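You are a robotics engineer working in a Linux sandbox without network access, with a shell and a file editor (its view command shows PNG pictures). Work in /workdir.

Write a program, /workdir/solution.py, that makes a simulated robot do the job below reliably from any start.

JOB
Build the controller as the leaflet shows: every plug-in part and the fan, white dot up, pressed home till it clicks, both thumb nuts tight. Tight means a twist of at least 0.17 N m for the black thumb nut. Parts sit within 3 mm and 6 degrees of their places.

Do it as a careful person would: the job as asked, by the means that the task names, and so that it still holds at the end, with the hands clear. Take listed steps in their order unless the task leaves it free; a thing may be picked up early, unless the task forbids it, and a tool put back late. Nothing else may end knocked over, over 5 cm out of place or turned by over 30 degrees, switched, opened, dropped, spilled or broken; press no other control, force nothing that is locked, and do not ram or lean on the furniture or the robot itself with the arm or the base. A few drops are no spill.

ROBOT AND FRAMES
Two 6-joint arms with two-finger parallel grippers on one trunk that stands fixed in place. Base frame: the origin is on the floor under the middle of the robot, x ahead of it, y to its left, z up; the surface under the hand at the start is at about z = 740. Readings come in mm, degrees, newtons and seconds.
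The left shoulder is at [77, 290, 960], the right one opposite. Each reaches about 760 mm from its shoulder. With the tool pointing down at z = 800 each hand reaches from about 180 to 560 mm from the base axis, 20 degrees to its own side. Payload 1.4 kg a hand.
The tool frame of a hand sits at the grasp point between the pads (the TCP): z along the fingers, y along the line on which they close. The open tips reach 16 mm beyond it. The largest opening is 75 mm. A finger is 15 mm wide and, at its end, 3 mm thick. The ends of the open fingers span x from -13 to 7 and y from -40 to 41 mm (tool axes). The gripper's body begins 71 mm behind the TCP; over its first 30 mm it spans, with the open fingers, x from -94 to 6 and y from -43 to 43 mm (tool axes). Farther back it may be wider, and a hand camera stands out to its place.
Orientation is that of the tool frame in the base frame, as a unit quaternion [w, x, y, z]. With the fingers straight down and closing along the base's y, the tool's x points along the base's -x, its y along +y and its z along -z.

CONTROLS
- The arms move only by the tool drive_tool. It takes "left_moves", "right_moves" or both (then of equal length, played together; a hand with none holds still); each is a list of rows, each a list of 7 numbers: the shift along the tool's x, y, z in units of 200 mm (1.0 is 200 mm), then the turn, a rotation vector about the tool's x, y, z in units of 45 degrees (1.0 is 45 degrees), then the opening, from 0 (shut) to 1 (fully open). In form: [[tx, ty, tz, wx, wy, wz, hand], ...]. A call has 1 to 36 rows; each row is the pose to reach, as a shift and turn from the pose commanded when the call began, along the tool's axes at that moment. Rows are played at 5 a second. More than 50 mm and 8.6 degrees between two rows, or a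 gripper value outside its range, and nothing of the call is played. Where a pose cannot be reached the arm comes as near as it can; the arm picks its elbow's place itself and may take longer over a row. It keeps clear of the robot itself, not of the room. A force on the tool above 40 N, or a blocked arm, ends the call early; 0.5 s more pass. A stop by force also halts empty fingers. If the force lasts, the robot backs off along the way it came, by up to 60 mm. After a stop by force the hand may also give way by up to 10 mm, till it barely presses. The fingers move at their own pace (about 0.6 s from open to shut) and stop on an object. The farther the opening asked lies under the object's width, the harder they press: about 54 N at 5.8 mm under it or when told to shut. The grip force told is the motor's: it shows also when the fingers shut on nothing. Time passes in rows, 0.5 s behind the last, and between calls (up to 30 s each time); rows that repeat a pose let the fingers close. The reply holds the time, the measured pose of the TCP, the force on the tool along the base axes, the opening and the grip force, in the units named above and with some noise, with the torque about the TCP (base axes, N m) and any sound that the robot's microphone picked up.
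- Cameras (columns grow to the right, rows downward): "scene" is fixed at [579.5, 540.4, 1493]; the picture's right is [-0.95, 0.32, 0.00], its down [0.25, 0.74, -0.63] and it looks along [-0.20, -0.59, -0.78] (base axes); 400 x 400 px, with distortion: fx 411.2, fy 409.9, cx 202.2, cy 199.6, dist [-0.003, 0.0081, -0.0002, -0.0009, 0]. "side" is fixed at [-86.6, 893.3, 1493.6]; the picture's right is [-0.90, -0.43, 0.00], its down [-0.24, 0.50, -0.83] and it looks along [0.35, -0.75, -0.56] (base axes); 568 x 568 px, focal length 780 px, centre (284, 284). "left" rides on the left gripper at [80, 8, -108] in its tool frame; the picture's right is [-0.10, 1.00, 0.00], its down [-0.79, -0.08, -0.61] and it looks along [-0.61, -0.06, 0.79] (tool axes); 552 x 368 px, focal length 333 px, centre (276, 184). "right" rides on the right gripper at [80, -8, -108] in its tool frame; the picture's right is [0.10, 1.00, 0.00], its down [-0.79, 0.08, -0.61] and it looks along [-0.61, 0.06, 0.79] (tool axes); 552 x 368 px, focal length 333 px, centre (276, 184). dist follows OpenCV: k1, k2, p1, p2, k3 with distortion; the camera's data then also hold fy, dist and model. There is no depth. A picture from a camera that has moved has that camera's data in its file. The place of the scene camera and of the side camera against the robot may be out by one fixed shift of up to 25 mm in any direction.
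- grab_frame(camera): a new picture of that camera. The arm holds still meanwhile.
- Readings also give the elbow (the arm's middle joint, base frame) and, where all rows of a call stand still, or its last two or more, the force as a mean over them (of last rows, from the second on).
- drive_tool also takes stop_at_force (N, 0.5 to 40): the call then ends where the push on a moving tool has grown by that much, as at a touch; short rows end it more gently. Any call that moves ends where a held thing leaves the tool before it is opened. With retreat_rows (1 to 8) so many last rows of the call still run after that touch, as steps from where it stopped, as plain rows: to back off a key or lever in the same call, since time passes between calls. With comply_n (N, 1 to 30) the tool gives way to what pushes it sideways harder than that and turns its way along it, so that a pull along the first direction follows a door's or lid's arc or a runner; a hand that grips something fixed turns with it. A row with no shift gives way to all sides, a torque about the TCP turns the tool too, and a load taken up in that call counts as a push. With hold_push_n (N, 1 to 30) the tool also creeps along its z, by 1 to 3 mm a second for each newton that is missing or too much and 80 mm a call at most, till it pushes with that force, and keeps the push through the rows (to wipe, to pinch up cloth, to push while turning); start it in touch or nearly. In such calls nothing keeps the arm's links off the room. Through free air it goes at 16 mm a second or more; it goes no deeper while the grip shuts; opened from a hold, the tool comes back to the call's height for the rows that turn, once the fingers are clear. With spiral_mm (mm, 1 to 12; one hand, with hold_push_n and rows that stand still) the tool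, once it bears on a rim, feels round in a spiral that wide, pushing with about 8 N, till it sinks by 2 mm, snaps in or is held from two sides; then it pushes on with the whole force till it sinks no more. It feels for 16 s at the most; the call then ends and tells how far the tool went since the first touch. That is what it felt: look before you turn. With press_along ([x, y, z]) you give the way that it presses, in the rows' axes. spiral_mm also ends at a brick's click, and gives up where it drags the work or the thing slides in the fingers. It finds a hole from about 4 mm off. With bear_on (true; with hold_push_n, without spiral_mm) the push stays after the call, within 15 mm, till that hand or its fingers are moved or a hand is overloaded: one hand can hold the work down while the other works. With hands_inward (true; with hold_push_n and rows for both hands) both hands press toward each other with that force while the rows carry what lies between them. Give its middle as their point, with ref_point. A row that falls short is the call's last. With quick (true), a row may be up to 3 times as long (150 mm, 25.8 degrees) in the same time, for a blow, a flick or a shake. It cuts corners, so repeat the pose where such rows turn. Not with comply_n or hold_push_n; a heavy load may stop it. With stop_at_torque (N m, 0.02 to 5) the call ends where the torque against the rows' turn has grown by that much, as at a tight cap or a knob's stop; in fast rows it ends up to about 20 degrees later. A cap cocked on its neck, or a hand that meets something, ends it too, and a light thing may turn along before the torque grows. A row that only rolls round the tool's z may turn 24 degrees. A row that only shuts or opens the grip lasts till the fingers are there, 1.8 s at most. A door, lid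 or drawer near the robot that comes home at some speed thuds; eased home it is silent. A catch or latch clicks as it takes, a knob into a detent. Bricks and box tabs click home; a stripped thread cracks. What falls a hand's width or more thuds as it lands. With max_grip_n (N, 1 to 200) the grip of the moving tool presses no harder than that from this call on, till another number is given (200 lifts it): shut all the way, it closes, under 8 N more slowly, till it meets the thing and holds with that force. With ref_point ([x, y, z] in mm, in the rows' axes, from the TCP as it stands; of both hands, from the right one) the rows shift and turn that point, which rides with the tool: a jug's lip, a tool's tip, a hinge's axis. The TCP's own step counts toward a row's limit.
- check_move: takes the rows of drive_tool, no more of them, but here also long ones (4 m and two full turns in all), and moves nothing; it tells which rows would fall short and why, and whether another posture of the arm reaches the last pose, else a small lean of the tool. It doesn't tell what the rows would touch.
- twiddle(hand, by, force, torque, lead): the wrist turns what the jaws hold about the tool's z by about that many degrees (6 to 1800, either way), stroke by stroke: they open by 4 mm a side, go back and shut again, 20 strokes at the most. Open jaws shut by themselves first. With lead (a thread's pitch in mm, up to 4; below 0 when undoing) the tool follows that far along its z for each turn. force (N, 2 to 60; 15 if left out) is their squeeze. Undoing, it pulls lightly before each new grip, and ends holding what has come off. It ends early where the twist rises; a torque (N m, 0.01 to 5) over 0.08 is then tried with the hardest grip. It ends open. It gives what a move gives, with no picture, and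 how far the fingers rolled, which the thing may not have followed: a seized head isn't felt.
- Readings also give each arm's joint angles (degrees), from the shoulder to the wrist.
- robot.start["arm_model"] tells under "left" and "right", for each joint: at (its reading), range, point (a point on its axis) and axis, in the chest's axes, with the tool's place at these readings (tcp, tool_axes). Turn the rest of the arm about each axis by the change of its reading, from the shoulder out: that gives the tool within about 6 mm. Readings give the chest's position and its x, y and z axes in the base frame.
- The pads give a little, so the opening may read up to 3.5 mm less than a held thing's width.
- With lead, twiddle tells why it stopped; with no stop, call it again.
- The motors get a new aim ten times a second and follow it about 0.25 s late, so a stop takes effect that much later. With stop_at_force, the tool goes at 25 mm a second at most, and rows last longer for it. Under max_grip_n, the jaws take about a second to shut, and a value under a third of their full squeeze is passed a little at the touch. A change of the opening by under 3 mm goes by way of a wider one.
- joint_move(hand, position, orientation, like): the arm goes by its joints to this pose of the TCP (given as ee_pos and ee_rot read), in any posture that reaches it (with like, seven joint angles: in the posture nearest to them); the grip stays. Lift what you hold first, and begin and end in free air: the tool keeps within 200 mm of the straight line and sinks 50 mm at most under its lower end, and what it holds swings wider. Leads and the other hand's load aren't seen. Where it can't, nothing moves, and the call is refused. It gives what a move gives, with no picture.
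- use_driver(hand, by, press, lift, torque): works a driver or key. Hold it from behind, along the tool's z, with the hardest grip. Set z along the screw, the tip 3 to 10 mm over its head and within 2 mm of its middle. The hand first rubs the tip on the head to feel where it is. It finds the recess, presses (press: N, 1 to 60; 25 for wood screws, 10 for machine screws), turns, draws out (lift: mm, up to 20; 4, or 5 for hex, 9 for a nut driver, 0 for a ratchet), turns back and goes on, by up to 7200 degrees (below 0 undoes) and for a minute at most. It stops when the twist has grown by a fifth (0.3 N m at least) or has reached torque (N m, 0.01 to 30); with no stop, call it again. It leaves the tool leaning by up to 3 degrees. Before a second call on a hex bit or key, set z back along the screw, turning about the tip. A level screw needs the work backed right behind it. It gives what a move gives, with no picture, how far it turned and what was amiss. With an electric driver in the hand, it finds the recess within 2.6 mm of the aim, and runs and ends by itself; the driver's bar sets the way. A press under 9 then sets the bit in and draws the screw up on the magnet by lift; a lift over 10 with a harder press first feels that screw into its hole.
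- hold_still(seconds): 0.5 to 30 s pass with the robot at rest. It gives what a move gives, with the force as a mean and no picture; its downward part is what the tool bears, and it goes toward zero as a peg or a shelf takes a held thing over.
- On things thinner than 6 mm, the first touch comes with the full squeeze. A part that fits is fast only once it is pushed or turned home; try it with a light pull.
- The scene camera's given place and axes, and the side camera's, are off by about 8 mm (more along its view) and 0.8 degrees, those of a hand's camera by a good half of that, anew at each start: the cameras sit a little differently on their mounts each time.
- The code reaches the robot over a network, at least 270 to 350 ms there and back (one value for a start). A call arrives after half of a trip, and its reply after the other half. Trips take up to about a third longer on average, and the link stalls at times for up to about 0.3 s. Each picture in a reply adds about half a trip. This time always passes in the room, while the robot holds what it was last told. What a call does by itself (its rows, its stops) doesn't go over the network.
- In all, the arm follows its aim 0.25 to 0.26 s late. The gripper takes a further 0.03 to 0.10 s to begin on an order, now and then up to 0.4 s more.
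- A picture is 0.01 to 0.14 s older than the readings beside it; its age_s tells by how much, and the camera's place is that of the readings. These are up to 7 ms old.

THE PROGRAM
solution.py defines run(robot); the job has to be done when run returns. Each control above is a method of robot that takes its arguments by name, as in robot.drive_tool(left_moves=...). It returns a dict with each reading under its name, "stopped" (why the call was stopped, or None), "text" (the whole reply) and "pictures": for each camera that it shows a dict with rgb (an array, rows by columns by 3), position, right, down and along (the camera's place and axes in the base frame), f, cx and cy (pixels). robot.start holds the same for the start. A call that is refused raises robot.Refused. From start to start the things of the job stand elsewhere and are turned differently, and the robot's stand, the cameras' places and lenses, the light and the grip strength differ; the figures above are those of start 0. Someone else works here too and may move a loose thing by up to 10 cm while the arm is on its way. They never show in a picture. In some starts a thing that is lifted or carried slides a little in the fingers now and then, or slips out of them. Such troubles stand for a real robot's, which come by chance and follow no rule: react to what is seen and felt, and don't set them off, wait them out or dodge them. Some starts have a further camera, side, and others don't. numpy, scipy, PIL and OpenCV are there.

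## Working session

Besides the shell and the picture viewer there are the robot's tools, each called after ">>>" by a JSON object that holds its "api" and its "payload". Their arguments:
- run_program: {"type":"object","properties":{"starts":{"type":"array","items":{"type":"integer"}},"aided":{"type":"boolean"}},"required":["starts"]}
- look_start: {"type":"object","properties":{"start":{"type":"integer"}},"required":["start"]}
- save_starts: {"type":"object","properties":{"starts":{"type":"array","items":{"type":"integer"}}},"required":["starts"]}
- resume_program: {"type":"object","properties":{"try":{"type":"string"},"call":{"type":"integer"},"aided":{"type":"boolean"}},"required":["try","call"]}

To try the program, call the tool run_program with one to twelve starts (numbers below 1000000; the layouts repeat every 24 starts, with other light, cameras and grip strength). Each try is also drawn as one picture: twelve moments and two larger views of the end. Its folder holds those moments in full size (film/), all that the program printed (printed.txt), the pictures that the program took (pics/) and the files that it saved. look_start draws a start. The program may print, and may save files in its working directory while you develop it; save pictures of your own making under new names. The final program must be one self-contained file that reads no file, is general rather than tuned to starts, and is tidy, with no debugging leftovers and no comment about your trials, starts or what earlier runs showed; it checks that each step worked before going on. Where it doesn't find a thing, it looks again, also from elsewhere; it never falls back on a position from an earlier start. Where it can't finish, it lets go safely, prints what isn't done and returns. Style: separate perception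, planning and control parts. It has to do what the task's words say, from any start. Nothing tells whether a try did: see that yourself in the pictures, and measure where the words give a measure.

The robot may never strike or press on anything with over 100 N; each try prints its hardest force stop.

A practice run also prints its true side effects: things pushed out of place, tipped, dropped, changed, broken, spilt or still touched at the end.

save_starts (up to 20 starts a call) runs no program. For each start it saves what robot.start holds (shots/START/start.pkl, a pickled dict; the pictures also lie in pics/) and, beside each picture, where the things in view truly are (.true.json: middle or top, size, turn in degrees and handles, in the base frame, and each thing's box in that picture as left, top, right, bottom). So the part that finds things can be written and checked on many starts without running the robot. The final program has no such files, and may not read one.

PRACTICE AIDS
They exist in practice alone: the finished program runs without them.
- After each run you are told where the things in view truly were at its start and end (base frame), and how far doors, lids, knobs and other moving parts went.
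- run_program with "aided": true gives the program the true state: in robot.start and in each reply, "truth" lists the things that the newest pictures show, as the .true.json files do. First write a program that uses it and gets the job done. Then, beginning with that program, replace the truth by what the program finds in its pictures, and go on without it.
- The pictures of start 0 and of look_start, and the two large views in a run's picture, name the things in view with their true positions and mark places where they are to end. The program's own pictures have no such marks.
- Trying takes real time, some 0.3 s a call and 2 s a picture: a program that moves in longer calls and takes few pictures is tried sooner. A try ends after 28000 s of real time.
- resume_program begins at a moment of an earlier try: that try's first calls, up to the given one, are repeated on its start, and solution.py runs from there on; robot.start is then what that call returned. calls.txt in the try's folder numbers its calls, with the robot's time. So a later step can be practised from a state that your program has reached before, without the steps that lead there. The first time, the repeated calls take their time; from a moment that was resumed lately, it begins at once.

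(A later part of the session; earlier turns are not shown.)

```bash
cd /workdir/dev/src; cat 00_head* 10_geometry* 20_arm* 30_shapes*
```

```text
"""Builds the sorter controller as its leaflet shows.

Layout of this file: geometry, the arms' kinematics, shapes of the things, perception, planning, control, the job.
Lengths are in mm and angles in degrees; a pose is a 4 x 4 matrix.
"""
import functools
import itertools
import re

import cv2
import numpy as np

# ======================================================================================================================
# Geometry
# ======================================================================================================================

RAD = np.pi / 180
UP = np.array([0.0, 0.0, 1.0])


def rot(vector):
    return cv2.Rodrigues(np.asarray(vector, float) * RAD)[0]


def rx(angle):
    return rot([angle, 0, 0])


def ry(angle):
    return rot([0, angle, 0])


def rz(angle):
    return rot([0, 0, angle])


def rotvec(R):
    v = np.array([R[2, 1] - R[1, 2], R[0, 2] - R[2, 0], R[1, 0] - R[0, 1]]) / 2
    s, c = np.linalg.norm(v), (np.trace(R) - 1) / 2
    if s < 1e-4:
        return v / RAD if c > 0 else cv2.Rodrigues(np.ascontiguousarray(R))[0].ravel() / RAD
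    return v * (np.arctan2(s, c) / s / RAD)


def pose(R=None, p=(0, 0, 0)):
    T = np.eye(4)
    T[:3, 3] = p
    if R is not None:
        T[:3, :3] = R
    return T


def shift(x=0.0, y=0.0, z=0.0):
    return pose(None, (x, y, z))


def about(R, point):
    """A rotation about a point."""
    return pose(R, point - R @ point)


def flat(x, y, z, yaw):
    return pose(rz(yaw), (x, y, z))


def inv(T):
    return pose(T[:3, :3].T, -T[:3, :3].T @ T[:3, 3])


def apply(T, points):
    return np.asarray(points, float) @ T[:3, :3].T + T[:3, 3]


def apply_each(poses, points):
    """The points as each of a stack of poses carries them."""
    return points @ poses[:, :3, :3].transpose(0, 2, 1) + poses[:, None, :3, 3]


def twist(T):
    """Shift and rotation vector of a pose, as six numbers."""
    return np.r_[T[:3, 3], rotvec(T[:3, :3])]


def untwist(x):
    return pose(rot(x[3:]), x[:3])


def skew(v):
    return np.array([[0, -v[2], v[1]], [v[2], 0, -v[0]], [-v[1], v[0], 0]])


def adjoint(T):
    """Carries a small twist from the frame T into the frame in which T is given."""
    A = np.zeros((6, 6))
    A[:3, :3] = A[3:, 3:] = T[:3, :3]
    A[:3, 3:] = skew(T[:3, 3]) @ T[:3, :3] * RAD
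    return A


def spread(*sigmas, frame=None):
    """The covariance of a twist with these standard deviations; `frame` is the rotation into the axes they refer to."""
    R = np.kron(np.eye(2), np.eye(3) if frame is None else frame[:3, :3])
    return R.T @ np.diag(np.square(sigmas, dtype=float)) @ R


def unit(v):
    v = np.asarray(v, float)
    return v / np.maximum(np.linalg.norm(v, axis=-1, keepdims=True), 1e-12)


def wrap(angle, period=360.0):
    return (angle + period / 2) % period - period / 2


def yaw_of(T):
    return np.arctan2(T[1, 0], T[0, 0]) / RAD


def angle_between(a, b):
    return np.arccos(np.clip(unit(a) @ unit(b), -1, 1)) / RAD


def turn_onto(a, b):
    """The shortest rotation that takes direction a to direction b."""
    axis = np.cross(a, b)
    if np.linalg.norm(axis) < 1e-9:
        axis = np.cross(a, [0.3, 0.5, 0.8])
    return rot(unit(axis) * angle_between(a, b))


def blend(A, B, share):
    return pose(A[:3, :3] @ rot(share * rotvec(A[:3, :3].T @ B[:3, :3])), A[:3, 3] + share * (B[:3, 3] - A[:3, 3]))


def steps_to(A, B, length, angle):
    """Poses on the straight way from A to B, no farther apart than that."""
    way = twist(inv(A) @ B)
    count = int(max(np.linalg.norm(way[:3]) / length, np.linalg.norm(way[3:]) / angle)) + 1
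    return [blend(A, B, k / count) for k in range(1, count)] + [B]


def from_quaternion(q):
    w, x, y, z = unit(q)
    return np.eye(3) + 2 * w * skew([x, y, z]) + 2 * skew([x, y, z]) @ skew([x, y, z])


class Solid:
    """A convex solid spanned by two matching rings of corners."""

    def __init__(self, ring_a, ring_b, stuff):
        n = len(ring_a)
        self.stuff = stuff
        self.corners = np.array([*ring_a, *ring_b], float)
        faces = [list(range(n)), list(range(n, 2 * n))] + [[i, (i + 1) % n, n + (i + 1) % n, n + i] for i in range(n)]
        middle = self.corners.mean(0)
        self.planes = []
        for face in faces:
            ring = self.corners[face]
            normal = unit(np.cross(ring, np.roll(ring, -1, 0)).sum(0))
            normal *= np.sign(normal @ (ring.mean(0) - middle))
            self.planes.append([*normal, (ring @ normal).max()])
        self.edges = []
        for i in range(n):
            j = (i + 1) % n
            self.edges += [(i, j, 0, 2 + i), (n + i, n + j, 1, 2 + i), (j, n + j, 2 + i, 2 + j)]


def prism(outline, z0, z1, stuff):
    return Solid([(x, y, z0) for x, y in outline], [(x, y, z1) for x, y in outline], stuff)


def box(x, y, length, width, z0, z1, stuff):
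    return prism([(x + i * length / 2, y + j * width / 2) for i, j in ((1, 1), (-1, 1), (-1, -1), (1, -1))], z0, z1, stuff)


def rod(x, y, diameter, z0, z1, stuff, sides=16, turn=0.0):
    angles = np.arange(sides) * 2 * np.pi / sides + turn * RAD
    return prism(np.c_[x + diameter / 2 * np.cos(angles), y + diameter / 2 * np.sin(angles)], z0, z1, stuff)


def walls(x, y, length, width, thickness, z0, z1, stuff, funnel=0.0):
    """Four walls round an opening; their tops slope inward by the depth of the funnel."""
    section = ((0, z0), (thickness, z0), (thickness, z1 - funnel), (0, z1))
    solids = []
    for s in (1, -1):
        solids.append(Solid(*[[(x + e * length / 2, y + s * (width / 2 - d), z) for d, z in section] for e in (1, -1)], stuff))
        solids.append(Solid(*[[(x + s * (length / 2 - d), y + e * width / 2, z) for d, z in section] for e in (1, -1)], stuff))
    return solids


class Shape:
    """A rigid thing made of convex solids."""

    def __init__(self, solids):
        self.solids = solids
        self.stuff = np.array([s.stuff for s in solids] + [OTHER])
        self.corners = np.vstack([s.corners for s in solids])
        self.planes = np.vstack([s.planes for s in solids])
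        self.first_plane = np.cumsum([0] + [len(s.planes) for s in solids])[:-1]
        self.first_corner = np.cumsum([0] + [len(s.corners) for s in solids])[:-1]
        self.edges = np.vstack([np.array(s.edges) + [c, c, p, p] for s, c, p in zip(solids, self.first_corner, self.first_plane)])
        self.edge_owner = np.concatenate([np.full(len(s.edges), k) for k, s in enumerate(solids)])
        self.low, self.high = self.corners.min(0), self.corners.max(0)
        self.middle = (self.low + self.high) / 2
        self.radius = np.linalg.norm(self.high - self.middle)

    def points(self):
        """Points along all edges, a few millimetres apart."""
        a, b = self.corners[self.edges[:, 0]], self.corners[self.edges[:, 1]]
        step = np.clip(self.radius / 30, 2.5, 6)
        points = np.vstack([self.corners] + [np.linspace(p, q, int(np.linalg.norm(q - p) / step) + 2) for p, q in zip(a, b)])
        return points[np.unique(np.round(points / step), axis=0, return_index=True)[1]]

    def cast(self, origin, rays):
        """For each ray from the origin: the solid that it hits first (-1 for none), and at which multiple of the ray."""
        slope = (self.planes[:, :3] @ rays.T).astype(np.float32)
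        slope[np.abs(slope) < 1e-9] = 1e-9
        t = (self.planes[:, 3] - self.planes[:, :3] @ origin).astype(np.float32)[:, None] / slope
        enter = np.maximum.reduceat(np.where(slope < 0, t, -np.inf), self.first_plane)
        leave = np.minimum.reduceat(np.where(slope > 0, t, np.inf), self.first_plane)
        enter[(enter > leave) | (enter < 0)] = np.inf
        depth = enter.min(0)
        return np.where(np.isfinite(depth), enter.argmin(0), -1), depth

    def distance(self, points):
        """A lower bound of each point's distance from the shape; below zero inside."""
        planes, listed = self.planes.astype(np.float32), points.reshape(-1, 3).astype(np.float32)
        least = np.full(len(listed), np.inf, np.float32)
        for some in np.split(planes, self.first_plane[1:]):
            np.minimum(least, (some[:, :3] @ listed.T - some[:, 3:]).max(0), out=least)
        return least.reshape(points.shape[:-1])


def resting(shape, R, x, y, ground):
    """The pose of a shape that is turned by R, with its middle over (x, y) and its lowest corner on the ground."""
    middle = R @ shape.middle
    return pose(R, (x - middle[0], y - middle[1], ground - (shape.corners @ R[2]).min()))


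# ======================================================================================================================
# The arms' kinematics
# ======================================================================================================================

HANDS = ('left', 'right')
SIDE = {'left': 1, 'right': -1}
DOWN = np.diag([-1.0, 1.0, -1.0])
SHOULDER = {hand: np.array([60, 300 * SIDE[hand], 960.0]) for hand in HANDS}
SQUARE_POSTURE = np.array([0, 0, 90, 90, 90, 0.0])
JOINT_LOW = np.array([-100, -70, 27, -84, 12, -113.0])
JOINT_HIGH = np.array([110, 110, 160, 84, 168, 113.0])
WRIST_IN_TOOL = np.array([-44.0, 0.0, -166.3])
UPPER_ARM, FOREARM, WRIST_LINK = 264.0, np.array([245.0, 0.0, 60.0]), 74.0
FULL_OPENING = 75.0
ARM_STIFFNESS = 3.1


def joint_axes(hand):
    s = SIDE[hand]
    return np.array([[0, 0, -s], [0, 1, 0], [0, 1, 0], [0, 1, 0], [s, 0, 0], [0, 0, s]], float)


def link_frames(hand, joints):
    """The frames behind the six joints, and last the tool's."""
    offsets = (SHOULDER[hand], [20, 0, 0], [0, 0, UPPER_ARM], FOREARM, [0, 0, -WRIST_LINK], [0, 0, 0])
    T, frames = np.eye(4), []
    for axis, offset, angle in zip(joint_axes(hand), offsets, joints - SQUARE_POSTURE):
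        T = T @ pose(rot(axis * angle), offset)
        frames.append(T)
    return frames + [T @ pose(DOWN, -DOWN @ WRIST_IN_TOOL)]


def tool_pose(hand, joints):
    return link_frames(hand, joints)[-1]


def joints_for(hand, T):
    """The joint angles (elbow up) that put the tool at a pose, or at each of a stack; the arm is straight if it is too far."""
    s, M = SIDE[hand], T[..., :3, :3] @ DOWN
    wrist = T[..., :3, 3] + T[..., :3, :3] @ WRIST_IN_TOOL - SHOULDER[hand]
    heading = np.arctan2(wrist[..., 1], wrist[..., 0])
    cos, sin = np.cos(heading)[..., None], np.sin(heading)[..., None]
    ahead, across = cos * M[..., 0, :] + sin * M[..., 1, :], cos * M[..., 1, :] - sin * M[..., 0, :]
    pitch = np.arctan2(ahead[..., 2], M[..., 2, 2])
    swing, roll = np.arcsin(np.clip(-across[..., 2], -1, 1)), np.arctan2(across[..., 0], across[..., 1])
    out = np.hypot(wrist[..., 0], wrist[..., 1]) - 20 + WRIST_LINK * np.sin(pitch)
    rise = wrist[..., 2] + WRIST_LINK * np.cos(pitch)
    span, forearm = np.hypot(out, rise), np.linalg.norm(FOREARM)
    shoulder = np.arctan2(out, rise) - np.arccos(np.clip((UPPER_ARM ** 2 + span ** 2 - forearm ** 2) / (2 * UPPER_ARM * span), -1, 1))
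    elbow = np.arccos(np.clip((span ** 2 - UPPER_ARM ** 2 - forearm ** 2) / (2 * UPPER_ARM * forearm), -1, 1))
    elbow = elbow - np.arctan2(FOREARM[0], FOREARM[2])
    return SQUARE_POSTURE + np.stack([-s * heading, shoulder, elbow, pitch - shoulder - elbow, s * swing, s * roll], -1) / RAD


def strain(joints):
    """Near 0 for an easy posture, about 1 at a joint's limit, infinite beyond it."""
    room = np.minimum(joints - JOINT_LOW, JOINT_HIGH - joints)
    return np.where(room.min(-1) >= 0, np.exp(-np.maximum(room, 0) / [10, 10, 14, 7, 10, 8]).sum(-1), np.inf)


def camera_mount(hand):
    """The hand camera's nominal pose in the tool frame."""
    along = unit([-0.6095, -0.0595 * SIDE[hand], 0.7905])
    right = unit([-along[1] / along[0], 1, 0])
    return pose(np.array([right, np.cross(along, right), along]).T, [79.7, 7.8 * SIDE[hand], -107.8])


class ArmModel:
    """Tells where a hand truly is at given joint readings.

    Its errors: six lasting joint offsets, six that pass with the posture, a twist of the shoulder and one of the hand."""

    SIGMAS = np.array([2.0] * 6 + [0.2] * 6 + [2, 2, 2, 0.4, 0.4, 0.4] + [1.2, 1.2, 1.2, 0.3, 0.3, 0.3])
    PASSING = slice(6, 12)

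    def __init__(self, hand):
        self.hand = hand
        self.errors = np.zeros(len(self.SIGMAS))
        self.eye = camera_mount(hand)

    def terms(self):
        lasting, passing, shoulder, wrist = self.errors.reshape(4, 6)
        return shift(*SHOULDER[self.hand]) @ untwist(shoulder) @ shift(*-SHOULDER[self.hand]), lasting + passing, untwist(wrist)

    def true_pose(self, joints):
        stand, offsets, wrist = self.terms()
        return stand @ tool_pose(self.hand, joints + offsets) @ wrist

    def joints_for(self, T):
        stand, offsets, wrist = self.terms()
        joints = joints_for(self.hand, inv(stand) @ T @ inv(wrist))
        return np.where(joints[..., 2:3] > 14, joints - offsets, 0.0)

    def jacobian(self, joints):
        """The tool's twist, in its own frame, for a change of each error."""
        *frames, tool = link_frames(self.hand, joints + self.terms()[1])
        turns = np.array([adjoint(inv(tool) @ frame)[:, 3:] @ axis for frame, axis in zip(frames, joint_axes(self.hand))]).T
        return np.hstack([turns, turns, adjoint(inv(tool) @ shift(*SHOULDER[self.hand])), np.eye(6)])


# ======================================================================================================================
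# The things and the hand
# ======================================================================================================================

OTHER, GREEN, BLACK, GREY, METAL, WHITE, YELLOW, ORANGE, RED, PURPLE, BLUE, HOLE, MIRROR = range(13)

TABLE_TOP, MAT_THICKNESS, REST_HEIGHT = 740.0, 9.0, 8.0
PLUGS = {'processor': (42, 8), 'driver': (8, 16), 'fuse': (14, 4.4), 'relay': (13, 9), 'terminal': (12, 8)}
# The sockets on the board, in the leaflet's order.
SOCKETS = [('processor', -44, 34.3), ('driver', -66, -32), ('driver', -30, -32), ('driver', 6, -32),
           ('fuse', 54, 2.1), ('relay', 52, 36.3), ('terminal', 44, -36), ('terminal', 80, -36)]
PLUG_HEIGHT, SOCKET_HEIGHT, FRAME_HEIGHT = 6.5, 7.0, 6.0
POSTS = [(92, 6), (-92, 6)]
BASE_THICKNESS, POST_TOP, STANDOFF = 6.8, 71.5, 9.2
BOARD_THICKNESS, BRIDGE_THICKNESS = 1.6, 3.0
SPACER_LENGTH, NUT_HEIGHT = 44.5, 14.0


def dot(x, y, diameter, z, stuff, facing=1):
    return rod(x, y, diameter, z, z + 0.02 * facing, stuff, 12 if diameter < 12 else 24)


def board_solids():
    solids = [box(0, 0, 203.5, 111.6, -BOARD_THICKNESS, 0, GREEN), box(10, 10, 26, 26, 0, 20, MIRROR)]
    for kind, x, y in SOCKETS:
        solids += walls(x, y, PLUGS[kind][0] + 5.45, PLUGS[kind][1] + 5.45, 2.2, 0, SOCKET_HEIGHT, BLACK, 0.75)
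    return solids + [dot(x, y, 6.9, 0, HOLE) for x, y in POSTS]


def base_solids():
    solids = [box(0, 0, 216, 126, -BASE_THICKNESS, 0, GREY), box(0, -60.25, 216.05, 5.95, -4.5, 0.8, YELLOW)]
    solids += [rod(x, y, 7.8, 0, STANDOFF, METAL, 6, 30) for x in (-88.2, 0, 88.2) for y in (-47.2, 47.2)]
    solids += [rod(x, y, 11.6, 0, STANDOFF, METAL, 6, 30) for x, y in POSTS]
    return solids + [rod(x, y, 5.9, STANDOFF, POST_TOP - 1, METAL, 12) for x, y in POSTS]


def bridge_solids():
    solids = [box(0, 0, 204, 50, -BRIDGE_THICKNESS, 0, WHITE), dot(0, 0, 33.8, 0, OTHER)]
    return solids + [dot(x, 0, 7, 0, HOLE) for x, _ in POSTS] + walls(0, 0, 46.5, 46.5, 2.8, 0, FRAME_HEIGHT, WHITE, 0.8)


def holder_solids():
    """The empty holders that are fixed on the mat."""
    places = [('fuse', -50, -60), ('terminal', 0, -60), ('terminal', 50, -60), ('driver', -50, 0), ('driver', 0, 0),
              ('driver', 50, 0), ('processor', -20, 55), ('relay', 55, 55)]
    return [wall for kind, x, y in places
            for wall in walls(x, y, PLUGS[kind][0] + 17.5, PLUGS[kind][1] + 17.5, 8.25, 0, 6, BLACK, 0.75)]


def plug_in(kind, *solids):
    return [box(0, 0, *PLUGS[kind], 0, PLUG_HEIGHT, BLACK), *solids]


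def bore(diameter, length):
    return [dot(0, 0, diameter, length, HOLE), dot(0, 0, diameter, 0, HOLE, -1)]


class Kind:
    """A sort of thing. It looks the same in `turns` turns about its z.

    Each of `holds` names a block that the fingers may pinch: (axes to close along, x, y, length, width, bottom, top).
    Closing along the `weak_axis` gives a less steady hold."""

    def __init__(self, name, solids, count=1, turns=1, holds=(), colour=None, weak_axis=None):
        self.name, self.shape, self.count, self.colour = name, Shape(solids), count, colour
        self.holds, self.weak_axis = holds, weak_axis
        self.symmetries = np.array([pose(rz(360 * k / turns)) for k in range(turns)])
        self.round = turns > 4
        self.large = self.shape.radius > 60
        self.least_support = 0.33 if colour == WHITE else 0.5


KINDS = {kind.name: kind for kind in (
    Kind('holders', holder_solids()),
    Kind('base', base_solids()),
    Kind('board', board_solids(), holds=[('xy', 10, 10, 26, 26, 0, 20)], weak_axis='y'),
    Kind('bridge', bridge_solids(), turns=2, weak_axis='x',
         holds=[('x', 0, 0, 46.5, 30, 0, FRAME_HEIGHT), ('y', 0, 0, 24, 50, -BRIDGE_THICKNESS, 0)]),
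    Kind('processor', plug_in('processor', box(0, 0, 52, 22, PLUG_HEIGHT, 8.1, BLUE), box(6.5, 0, 30, 17.6, 8.1, 17.6, METAL),
                              box(-19.5, 0, 11.5, 11.5, 8.1, 17, METAL)),
         holds=[('y', 1, 0, 19, 17.6, 8.1, 17.6), ('y', 0, 0, 16, 22, PLUG_HEIGHT, 8.1), ('x', 0, 0, 52, 16, PLUG_HEIGHT, 8.1)], colour=BLUE),
    Kind('driver', plug_in('driver', box(0, 0, 16, 22, PLUG_HEIGHT, 8.1, PURPLE),
                           *[box(0, 4.2 * k, 13.7, 1.5, 8.1, 19.3, PURPLE) for k in range(-2, 3)]),
         3, 2, [('xy', 0, 0, 13.7, 18.3, 8.1, 19.3), ('xy', 0, 0, 16, 22, PLUG_HEIGHT, 8.1), ('xy', 0, 0, 8, 16, 0, PLUG_HEIGHT)], PURPLE),
    Kind('fuse', plug_in('fuse', box(0, 0, 19, 6, PLUG_HEIGHT, 19.6, RED)), 1, 2, [('xy', 0, 0, 19, 6, PLUG_HEIGHT, 19.6)], RED),
    Kind('relay', plug_in('relay', box(0, 0, 19, 15.5, PLUG_HEIGHT, 22, YELLOW)), 1, 2, [('xy', 0, 0, 19, 15.5, PLUG_HEIGHT, 22)], YELLOW),
    Kind('terminal', plug_in('terminal', box(0, 0, 16, 12.3, PLUG_HEIGHT, 21.6, ORANGE)),
         2, 2, [('xy', 0, 0, 16, 12.3, PLUG_HEIGHT, 21.6)], ORANGE),
    Kind('spacer', [rod(0, 0, 14, 0, SPACER_LENGTH, WHITE, 20), *bore(7, SPACER_LENGTH)],
         2, 24, [('y', 0, 0, 2, 14, 20, SPACER_LENGTH)], WHITE),
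    Kind('nut', [rod(0, 0, 24.9, 4, NUT_HEIGHT, BLACK, 12, 15), rod(0, 0, 14, 0, 4, BLACK, 12, 15), *bore(6.4, NUT_HEIGHT)],
         2, 24, [('y', 0, 0, 4, 23.7, 4, NUT_HEIGHT)], BLACK),
    Kind('fan', [box(0, 0, 39.4, 39.4, 0, 19.5, BLACK), dot(0, 0, 16.8, 19.5, WHITE)], 1, 4, [('y', 0, 0, 24, 39.6, 0, 19.5)], BLACK))}

# The mat with its two pegs, in the frame of the holders.
MAT = Shape([box(236, -36, 638, 278, -MAT_THICKNESS, 0, OTHER)] + [rod(x, -127, 6, 0, 13, OTHER, 6) for x in (-35, 25)])

# The leaflet's card and the room that it takes with its stand; x points away from its printed face.
CARD, STAND = (Shape([Solid(*[[(x, y, z) for x, z in ((0, 0), (139.4, 262.2), (back, bottom))] for y in (-210, 210)], WHITE)])
               for back, bottom in ((139, 259), (190, 0)))
# The slab that carries both arms, and the shoulders, with the room that the robot keeps round them, in the base frame.
TRUNK = Shape([box(50, 0, 234, 900, 814, 914, BLACK)] + [rod(*SHOULDER[hand][:2], 130, 900, 1040, BLACK) for hand in HANDS])

# Sections through a finger, from its tip: z, x from and to, y from and to (counted from half the opening).
FINGER = ((16, -4.5, 6.5, 0.15, 2.8), (-11.2, -28.1, 7.2, 0.5, 7.4), (-47, -74, 8.2, 1.7, 21.8), (-53, -96, 8.2, 1.7, 25),
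          (-67, -98, 8.2, 1.7, 25))
GRIPPER_FRONT = Shape([box(-60, 0, 80, 300, -90, -41, BLACK)])


def finger_solids(opening, play=0.0, sections=FINGER):
    """Both fingers, with the room that they sweep when each opens by `play` more."""
    solids = []
    for s in (1, -1):
        rings = [[(x, s * (opening / 2 + y), z) for x, y in ((x0, y0), (x1, y0), (x1, y1 + play), (x0, y1 + play))]
                 for z, x0, x1, y0, y1 in sections]
        solids += [Solid(a, b, BLACK) for a, b in zip(rings, rings[1:])]
    return solids


@functools.lru_cache(None)
def hand_shape(opening, play=0.0):
    """Fingers, gripper body, wrist, and the camera with its bracket."""
    camera = [(91, -99.5), (106, -118.5), (84, -136), (69, -116.5)]
    return Shape(finger_solids(opening, play) + [box(-44, 0, 104, 100, -101, -60, BLACK), rod(-44, 0, 70, -200, -101, BLACK, 8),
                                                 Solid(*[[(x, y, z) for x, z in camera] for y in (-23, 23)], BLACK),
                                                 box(30, 0, 80, 24, -128, -116, BLACK)])
```

```bash
cd /workdir/dev/src; cat 50_world* 55_finder*
```

```text
# ======================================================================================================================
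# Perception: what is known of the arms and the things
# ======================================================================================================================

class Thing:
    """A thing lies free, rides in a `hand` (at `grip` in the tool frame) or is built onto a `parent` (at `seat`)."""

    def __init__(self, kind, T):
        self.kind, self.shape, self.pose = kind, kind.shape, T
        self.rows = self.hand = self.grip = self.grip_doubt = self.parent = self.seat = None
        self.confirmed = self.built_in = False
        self.misses, self.failures = 0, []

    @property
    def middle(self):
        return apply(self.pose, self.shape.middle)


class World:
    """One Kalman filter over the errors of both arms and the poses of the things."""

    MEASURING_FLOOR = spread(0.15, 0.15, 0.2, 0.05, 0.05, 0.03)

    def __init__(self):
        self.arms = {hand: ArmModel(hand) for hand in HANDS}
        n = len(ArmModel.SIGMAS)
        self.arm_rows = {hand: np.arange(n) + k * n for k, hand in enumerate(HANDS)}
        self.cov = np.diag(np.tile(ArmModel.SIGMAS, 2) ** 2)
        self.last_joints = {hand: SQUARE_POSTURE for hand in HANDS}
        self.things, self.fixtures, self.rests = [], [(TRUNK, np.eye(4))], []

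    def of_kind(self, name):
        return [thing for thing in self.things if thing.kind.name == name]

    def load_of(self, hand):
        return next((thing for thing in self.things if thing.hand == hand), None)

    def one(self, name):
        return next(iter(self.of_kind(name)), None)

    def lacks(self, kind):
        return len(self.of_kind(kind.name)) < kind.count

    def assembly(self):
        """The base and the plates that are built onto it, from the bottom up."""
        return self.of_kind('base') + [thing for name in ('board', 'bridge') for thing in self.of_kind(name) if thing.built_in]

    def obstacles(self, without=()):
        things = [(thing.shape, thing.pose) for thing in self.things if not thing.hand and thing not in without]
        return things + self.fixtures + [(MAT, holders.pose) for holders in self.of_kind('holders')]

    def inside_mat(self, points):
        """How far each point lies inside the mat's edge."""
        local, edge = apply(inv(self.one('holders').pose), points)[..., :2], MAT.solids[0].corners[:, :2]
        return np.minimum(local - edge.min(0), edge.max(0) - local).min(-1)

    def ground(self, xy):
        """The height of the surface at each place: of the table, the mat, the base or the board."""
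        height = np.full(np.shape(xy)[:-1], TABLE_TOP, np.float32)
        plates = [(thing.shape, thing.pose) for thing in self.of_kind('base') + self.of_kind('board') if not thing.hand]
        for shape, T in [(MAT, self.one('holders').pose)] + plates:
            local, corners = (xy - T[:2, 3]) @ T[:2, :2], shape.solids[0].corners[:, :2]
            height = np.maximum(height, np.float32(T[2, 3]) * ((local > corners.min(0)) & (local < corners.max(0))).all(-1))
        return height

    def put(self, thing, T, doubt):
        """Takes a thing to lie free at T, whatever was known of it."""
        if thing.rows is None:
            thing.rows = np.arange(6) + len(self.cov)
            self.cov = np.pad(self.cov, (0, 6))
        if thing not in self.things:
            self.things.append(thing)
        thing.pose, thing.hand, thing.parent, thing.confirmed, thing.misses = T, None, None, False, 0
        self.cov[thing.rows] = self.cov[:, thing.rows] = 0
        self.loosen(thing, doubt)
        return thing

    def forget(self, thing):
        thing.hand = None
        if thing in self.things:
            self.things.remove(thing)

    def loosen(self, thing, doubt):
        self.cov[np.ix_(thing.rows, thing.rows)] += doubt

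    def take(self, thing, hand, found, planned):
        """A hand has shut on a thing that it `found` at this pose. The pads have drawn it into line, as was `planned`."""
        middle = apply(found, thing.shape.middle)
        middle[1] = apply(planned, thing.shape.middle)[1]
        R = turn_onto(found[:3, :3] @ planned[1, :3], [0, 1, 0]) @ found[:3, :3]
        thing.hand, thing.grip = hand, pose(R, middle - R @ thing.shape.middle)
        thing.grip_doubt = spread(1, 0.4, 0.9, 0.6, 1 if thing.kind.large else 0.5, 0.8, frame=thing.grip)

    def build_in(self, thing, parent, seat):
        """A plate stays a landmark of its own; a small thing goes with its parent from now on."""
        thing.built_in = True
        if not thing.kind.large:
            thing.parent, thing.seat, thing.pose = parent, seat, parent.pose @ seat

    def correct(self, change):
        for hand, arm in self.arms.items():
            arm.errors += change[self.arm_rows[hand]]
        for thing in self.things:
            thing.pose = thing.pose @ untwist(change[thing.rows])
        for thing in self.things:
            if thing.parent:
                thing.pose = thing.parent.pose @ thing.seat

    def pin(self, thing, axis, change, sigma):
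        """Takes in that one number of a thing's twist has to change by so much."""
        column = self.cov[:, thing.rows[axis]].copy()
        gain = column / (column[thing.rows[axis]] + sigma ** 2)
        self.correct(gain * change)
        self.cov -= np.outer(gain, column)

    def note_move(self, hand, joints):
        """The passing errors of an arm fade as its posture changes, and each joint that moves may take up its play."""
        moved, self.last_joints[hand] = np.abs(joints - self.last_joints[hand]), joints
        rows, kept = self.arm_rows[hand][ArmModel.PASSING], np.exp(-np.linalg.norm(moved) / 70)
        self.arms[hand].errors[ArmModel.PASSING] *= kept
        self.cov[rows] *= kept
        self.cov[:, rows] *= kept
        self.cov[rows, rows] += (1 - kept ** 2) * ArmModel.SIGMAS[ArmModel.PASSING] ** 2 + (0.02 + 0.05 * np.minimum(moved, 1)) ** 2

    def camera(self, picture):
        arm = self.arms[picture.hand]
        return arm.true_pose(picture.joints) @ arm.eye

    def around(self, picture, camera, thing, T):
        """The other things that overlap this one in the picture."""
        def bearing(shape, P):
            ray = apply(inv(camera) @ P, shape.middle)
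            return unit(ray), np.arcsin(min(shape.radius / np.linalg.norm(ray), 1)) / RAD
        ray, size = bearing(thing.shape, T)
        others = [(other, *bearing(other.shape, other.pose)) for other in self.things if other is not thing and not other.hand]
        return [(other.shape, inv(camera) @ other.pose) for other, ray_2, size_2 in others if angle_between(ray, ray_2) < size + size_2]

    def measure(self, picture, thing, extra_doubt=None, guess=None):
        """Fits a free thing to the picture and, if that works, corrects all that is known. Returns the fit."""
        arm, camera = self.arms[picture.hand], self.camera(picture)
        J = np.zeros((6, len(self.cov)))
        J[:, thing.rows] = np.eye(6)
        J[:, self.arm_rows[picture.hand]] = -adjoint(inv(thing.pose) @ camera @ inv(arm.eye)) @ arm.jacobian(picture.joints)
        doubt = J @ self.cov @ J.T + (0 if extra_doubt is None else extra_doubt)
        prior = doubt + self.MEASURING_FLOOR
        fit = Fit(picture, thing.shape, inv(camera) @ thing.pose, prior, self.around(picture, camera, thing, thing.pose), guess)
        if fit.good(thing.kind.least_support):
            if extra_doubt is not None:
                self.loosen(thing, extra_doubt)
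            gain = self.cov @ J.T @ np.linalg.inv(prior)
            self.correct(gain @ fit.twist)
            self.cov -= gain @ (prior - np.linalg.inv(np.linalg.inv(prior) + fit.information)) @ gain.T
            self.cov = (self.cov + self.cov.T) / 2
        return fit

    def measure_load(self, picture, thing, fingers):
        """Fits a held thing. It may have slid down in the fingers; a large one may also have swung."""
        arm, fits, to_thing = self.arms[picture.hand], [], adjoint(inv(thing.grip) @ shift(z=10))
        to_camera, fall = inv(arm.eye), np.r_[arm.true_pose(picture.joints)[2, :3] * [4, 0, 4], 0, 0, 0]
        creep, swing = (0.7, 10) if thing.kind.large else (0.2, 1.5)
        for slip, handicap in ((spread(0.3, 0.1, 0.3, 0.1, creep, 0.2), 0), (spread(1.8, 0.5, 1.8, 1, swing, 2) + np.outer(fall, fall), 0.1)):
            prior = thing.grip_doubt + to_thing @ slip @ to_thing.T
            fit = Fit(picture, thing.shape, to_camera @ thing.grip, prior, [(fingers, to_camera)])
            fits.append((fit.support - 0.006 * fit.surprise - handicap, fit, prior))
            if fit.good(0.75) and fit.surprise < 12:
                break
        _, fit, prior = max(fits, key=lambda entry: entry[0])
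        if fit.good(thing.kind.least_support):
            thing.grip, thing.grip_doubt = inv(to_camera) @ fit.pose, np.linalg.inv(np.linalg.inv(prior) + fit.information)
        return fit

    def observe(self, picture):
        """Takes in a picture. Marks which of the things in view it confirms, and returns their fits."""
        hand, fits = picture.hand, {}
        to_camera, load = inv(self.arms[hand].eye), self.load_of(hand)
        fingers = Shape(finger_solids(picture.opening))
        self.note_move(hand, picture.joints)
        picture.cover(GRIPPER_FRONT, to_camera)
        if load:
            fits[load] = self.measure_load(picture, load, fingers)
            picture.cover(load.shape, to_camera @ load.grip)
        picture.cover(fingers, to_camera)
        for thing in sorted(self.things, key=lambda t: self.nearness(picture, t), reverse=True):
            if not thing.hand and not thing.parent and self.nearness(picture, thing) > 0:
                fit = self.measure(picture, thing)
                if fit.seen > 30 and not fit.good(thing.kind.least_support) and thing.kind.name != 'holders':
                    fit = self.measure(picture, thing, spread(5, 5, 0.2, 0.2, 0.2, 3 if thing.kind.large else 10, frame=thing.pose))
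                fits[thing] = fit
        for thing, fit in fits.items():
            thing.confirmed = fit.good(thing.kind.least_support)
            thing.misses = 0 if thing.confirmed else thing.misses + (fit.seen > 100 and fit.support < 0.5 * thing.kind.least_support)
        picture.camera = self.camera(picture)
        return fits

    def nearness(self, picture, thing):
        """How large a thing shows in the picture; 0 if too little of it is there to be of use."""
        points = apply(inv(self.camera(picture)) @ thing.pose, thing.shape.points)
        share = np.mean(picture.shows(picture.project(points)) & (points[:, 2] > 40))
        size = thing.shape.radius * picture.f / max(points[:, 2].mean(), 40)
        return share * size if share > (0.25 if thing.kind.large else 0.7) and size > 12 else 0.0


# ======================================================================================================================
# Perception: finding the things
# ======================================================================================================================

class Sighting:
    """A pose at which pictures may show a thing. From a `merit` of 1 on they show it clearly."""

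    def __init__(self, kind, T, merit):
        self.pose, self.middle, self.merit, self.clear = T, apply(T, kind.shape.middle), merit, merit >= 1


class Finder:
    """Finds things in pictures and enters them into the world."""

    STANDING = {'holders': MAT_THICKNESS, 'board': MAT_THICKNESS + REST_HEIGHT, 'base': MAT_THICKNESS, 'bridge': MAT_THICKNESS + REST_HEIGHT}
    FARTHEST = 790

    def __init__(self, world):
        self.world = world

    def single_views(self, pictures, kind, bottom, doubt):
        """Where single pictures show a large thing, the clearest first: (length of outline on edges, picture, pose seen from the camera)."""
        swept = [(score, picture, T) for picture in pictures
                 for score, T in sweep(TopView([picture], 5), kind.shape, bottom, yaws=(0, 360 / len(kind.symmetries)))]
        found = []
        for _, picture, T in sorted(swept, key=lambda entry: -entry[0])[:7]:
            guesses = [inv(picture.camera) @ T @ pose(rz(turn)) for turn in range(0, 360 // len(kind.symmetries), 180)]
            fit = max((Fit(picture, kind.shape, X, doubt) for X in guesses), key=lambda fit: fit.support)
            if fit.good(0.55):
                found.append(((fit.support - 0.45) * fit.seen * fit.pose[2, 3] / picture.f, picture, fit.pose))
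        return sorted(found, key=lambda entry: -entry[0])

    def set_up(self, pictures):
        """Finds the large things, and with them the errors of the arms."""
        world = self.world
        sightings = {name: self.single_views(pictures, KINDS[name], TABLE_TOP + height, spread(6, 6, 20, 4, 4, 4))
                     for name, height in self.STANDING.items()}
        for name, height in self.STANDING.items():
            thing, kind = world.one(name), KINDS[name]
            for _, picture, X in sightings[name]:
                world.note_move(picture.hand, picture.joints)
                T = world.camera(picture) @ X
                if thing is None:
                    thing = Thing(kind, T)
                    world.put(thing, resting(kind.shape, rz(yaw_of(T)), *thing.middle[:2], TABLE_TOP + height),
                              spread(40, 40, 0.2 if name == 'holders' else 6, 0.15, 0.15, 8))
                turn = min(kind.symmetries, key=lambda turn: abs(wrap(yaw_of(T @ turn) - yaw_of(thing.pose))))
                world.measure(picture, thing, guess=X @ turn)
        if any(world.lacks(KINDS[name]) for name in self.STANDING):
            return False
        world.rests = [(thing.shape, thing.pose) for thing in world.of_kind('board') + world.of_kind('bridge')]
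        for thing in world.things:
            bottom = thing.pose[2, 3] + thing.shape.low[2] - TABLE_TOP
            world.pin(thing, 2, min(np.array([0, MAT_THICKNESS, MAT_THICKNESS + REST_HEIGHT]) - bottom, key=abs), 0.25)
        for picture in pictures:
            world.observe(picture)
        return True

    def relocate(self, pictures, thing):
        """Finds a large thing anew. What is built together with it has moved along."""
        world, kind = self.world, thing.kind
        together = world.assembly() if thing in world.assembly() else []
        bottom = thing.pose[2, 3] + kind.shape.low[2] if together else TABLE_TOP + MAT_THICKNESS + 4
        for _, picture, X in self.single_views(pictures, kind, bottom, spread(6, 6, 20, 6, 6, 4))[:1]:
            T = picture.camera @ X
            T = min(T @ kind.symmetries, key=lambda turned: abs(wrap(yaw_of(turned) - yaw_of(thing.pose))))
            move = flat(*T[:2, 3], thing.pose[2, 3], yaw_of(T)) @ inv(flat(*thing.pose[:3, 3], yaw_of(thing.pose)))
            for member in together:
                world.put(member, move @ member.pose, spread(3, 3, 0.3, 0.15, 0.15, 1.5))
            if not together:
                world.put(thing, T, spread(3, 3, 4, 2, 2, 1.5))
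            return True
        return False

    def find_fixtures(self, pictures):
        """Enters the leaflet, the green cloth and the blue binder as obstacles."""
        view = TopView(pictures, 3)
        view.allowed = view.xy[..., 0] > self.world.one('holders').middle[0] + 100
        self.world.fixtures += [(STAND, T) for _, T in sweep(view, CARD, TABLE_TOP, yaws=(-30, 30))]
        for stuff, height, taper in ((GREEN, 40, 0.6), (BLUE, 330, 1.0)):
            patches = (view.mean([self.unexplained(picture, stuff) for picture in pictures], TABLE_TOP) > 0.4) & self.open_cells(view)
            patches = cv2.morphologyEx(patches.astype(np.uint8), cv2.MORPH_OPEN, np.ones((7, 7)))
            patches = cv2.dilate(patches, np.ones((7, 7))) if stuff == BLUE else patches
            for contour in cv2.findContours(patches, cv2.RETR_EXTERNAL, cv2.CHAIN_APPROX_SIMPLE)[0]:
                if cv2.contourArea(contour) * view.cell ** 2 > 2600:
                    columns, rows = cv2.approxPolyDP(cv2.convexHull(contour), 1, True)[:, 0].T
                    foot = view.xy[rows, columns]
                    top = foot.mean(0) + taper * (foot - foot.mean(0))
                    solid = Solid([(*p, TABLE_TOP) for p in foot], [(*p, TABLE_TOP + height) for p in top], stuff)
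                    self.world.fixtures.append((Shape([solid]), np.eye(4)))

    def open_cells(self, view):
        """The cells that no tall fixture stands on."""
        points = np.dstack([view.xy, np.full(view.xy.shape[:2], TABLE_TOP + 1)])
        return np.all([shape.distance(apply(inv(T), points)) > 0 for shape, T in self.world.fixtures if shape.high[2] - shape.low[2] > 45], 0)

    def unexplained(self, picture, stuff):
        """The picture's likeness to a stuff, but nowhere above 0 where a known thing accounts for it."""
        alike = (BLACK, HOLE, GREY, METAL, MIRROR) if stuff == BLACK else (stuff,)
        solids = [(apply(thing.pose, solid.corners), solid.stuff) for thing in self.world.things if not thing.hand for solid in thing.shape.solids]
        known = np.zeros(picture.free.shape, np.uint8)
        for corners, own in sorted(solids, key=lambda solid: solid[0][:, 2].max()):
            picture.fill(known, apply(inv(picture.camera), corners), int(own in alike))
        return np.minimum(likeness(picture, stuff), 1 - cv2.dilate(known, np.ones((7, 7))))

    def polish(self, pictures, kind, T, level):
        """Fits a pose to the edges in several pictures. Returns it with the mean share of its outline that lies on edges."""
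        upright = level and abs(T[2, 2]) > 0.99
        doubt = spread(2.5, 2.5, 2, *[1 if upright else 8] * 2, 0.01 if kind.round and upright else 8, frame=T)
        centred = adjoint(shift(*kind.shape.middle))
        doubt, sway, supports = centred @ doubt @ centred.T, spread(0.8, 0.8, 0.8, 0.3, 0.3, 0.3), []
        for picture in pictures + pictures[:1]:
            others = self.world.around(picture, picture.camera, Thing(kind, T), T)
            fit = Fit(picture, kind.shape, inv(picture.camera) @ T, doubt + sway, others)
            supports.append((fit.support - 0.01 * fit.surprise, fit.seen + 1))
            if fit.good(0.35):
                gain = doubt @ np.linalg.inv(doubt + sway)
                T = T @ untwist(gain @ fit.twist)
                doubt = doubt - gain @ (doubt + sway - np.linalg.inv(np.linalg.inv(doubt + sway) + fit.information)) @ gain.T
        supports, weights = zip(*supports[1:])
        return T, np.average(supports, weights=weights)

    @staticmethod
    def dot_first(pictures, kind, T):
        """The pose of a dark thing with a pale dot on its top, turned over if the pictures show that dot on the other side."""
        turned, ring, votes = T @ about(rx(180), kind.shape.middle), np.array([rz(angle)[0] for angle in range(0, 360, 20)]), 0.0
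        for picture, (P, sign) in itertools.product(pictures, ((T, 1), (turned, -1))):
            X = inv(picture.camera) @ P @ shift(z=kind.shape.high[2])
            inner, outer = (np.percentile(np.log(sample(picture.smooth, picture.project(apply(X, radius * ring))).mean(1) + 10), share)
                            for radius, share in ((4, 70), (14, 40)))
            votes += sign * max(-unit(X[:3, 3]) @ X[:3, 2] - 0.2, 0) * np.clip(inner - outer - 0.9, -0.9, 0.9)
        return T if votes >= 0 else turned

    @staticmethod
    def closest(pictures, kind, point):
        """The three pictures that show a thing at the point best."""
        rated = []
        for picture in pictures:
            ring = apply(inv(picture.camera), point + 0.6 * kind.shape.radius * np.vstack([np.eye(3), -np.eye(3)]))
            shown = np.mean(picture.shows(picture.project(ring)))
            if ring[0, 2] > 60 and shown > 0.4:
                rated.append((ring[0, 2] / shown ** 2, picture))
        return [picture for _, picture in sorted(rated, key=lambda entry: entry[0])[:3]]

    def identify(self, pictures, kind, point, leaning):
        """The best sighting of a small thing near the point."""
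        pictures, best = self.closest(pictures, kind, point), (-1, resting(kind.shape, np.eye(3), *point[:2], TABLE_TOP), 0)
        if pictures and kind.colour == WHITE:
            return max([Sighting(kind, *best[1:]), *self.tubes(TopView(pictures, 1.2, point[:2], (70, 70)), kind, 1, point)], key=lambda s: s.merit)
        stuffs = set(kind.shape.stuff) & {kind.colour, BLACK, WHITE}
        evidence = [{stuff: self.unexplained(picture, stuff) for stuff in stuffs} for picture in pictures]
        for score, T, level in best_attitudes(pictures, evidence, kind, point, self.world.ground(point[:2]), leaning) if pictures else ():
            T, support = self.polish(pictures, kind, self.dot_first(pictures, kind, T) if WHITE in stuffs else T, level)
            if 0.7 * min(score, 0.9) + support + 0.03 * level > best[0]:
                best = 0.7 * min(score, 0.9) + support + 0.03 * level, T, min(support / 0.48, 0.6 + 5 * score)
        return Sighting(kind, *best[1:])

    def tubes(self, view, kind, count, point=None):
        """Sightings of a pale tube, standing or lying, by its edges alone."""
        ground, found = self.world.ground(view.xy), []
        for other in self.world.of_kind(kind.name):
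            view.allowed &= np.linalg.norm(view.xy - other.middle[:2], axis=2) > 12
        if point is not None:
            view.allowed &= np.linalg.norm(view.xy - point[:2], axis=2) < 25
        for tilt, yaws, needed in ((0, (0, 1), 0.27), (90, (0, 180), 0.42)):
            for score, T in sweep(view, kind.shape, ground, tilt, yaws, count):
                found.append(Sighting(kind, T, score / needed))
        return found

    def spots(self, view, kind, count):
        """Places at which the pictures show the colour of a kind of thing."""
        height = self.world.ground(view.xy) + kind.shape.middle[2]
        colour = view.mean([np.maximum(self.unexplained(picture, kind.colour), 0) for picture in view.pictures], height)
        size = kind.shape.radius / view.cell
        disc = cv2.getStructuringElement(cv2.MORPH_ELLIPSE, (2 * round(0.7 * size) + 1,) * 2).astype(np.float32)
        inside, around = cv2.filter2D(colour, -1, disc / disc.sum()), cv2.GaussianBlur(colour, (0, 0), 1.3 * size)
        score = cv2.GaussianBlur(inside, (0, 0), 0.2 * size) - 1.3 * around - 0.004
        return [np.r_[view.xy[cell], height[cell]] for cell in view.peaks(score, kind.shape.radius, count)]

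    def sightings(self, pictures, kind, leaning=False):
        """Where the pictures may show small things of a kind that are not known yet, the clearest first."""
        view, count = TopView(pictures, 1.5 if kind.colour == WHITE else 2.5), kind.count - len(self.world.of_kind(kind.name)) + 2
        view.allowed = self.open_cells(view) & (view.xy[..., 0] < self.FARTHEST)
        if kind.colour == WHITE:
            found = self.tubes(view, kind, count)
        else:
            found = [self.identify(pictures, kind, point, leaning) for point in self.spots(view, kind, count)]
        found.sort(key=lambda sighting: -sighting.merit)
        return [s for k, s in enumerate(found) if all(np.linalg.norm(s.middle - other.middle) > 0.8 * kind.shape.radius for other in found[:k])]

    def could_lean(self, thing, T):
        """Whether a thing at T is close to the mat's edge or to anything else."""
        world, inside = self.world, self.world.inside_mat(apply(T, thing.shape.corners))
        others = [(shape, P) for shape, P in world.obstacles([thing]) + world.rests if shape is not MAT]
        points = apply(T, thing.shape.points)
        return inside.min() < 12 and inside.max() > -12 or any(shape.distance(apply(inv(P), points)).min() < 6 for shape, P in others)

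    def enter(self, thing, sighting, picture=None):
        """Puts a small thing into the world, and ties it to the camera if one has just seen it."""
        T, shape = sighting.pose, thing.shape
        upright = angle_between(T[:3, 2], UP) < (6.5 if self.could_lean(thing, T) else 25)
        if upright:
            T = pose(turn_onto(T[:3, 2], UP) @ T[:3, :3], T[:3, 3])
            T[:3, 3] += sighting.middle - apply(T, shape.middle)
            ground = float(self.world.ground(sighting.middle[:2]))
            T[2, 3] = ground if abs(T[2, 3] - ground) < 3.5 else T[2, 3]
        doubt = spread(2, 2, 0.5, 0.5, 0.5, 0.01 if thing.kind.round else 4) if upright else spread(2, 2, 1.5, 3, 3, 3, frame=T)
        self.world.put(thing, T, doubt)
        if picture:
            self.world.measure(picture, thing)
        return thing
```

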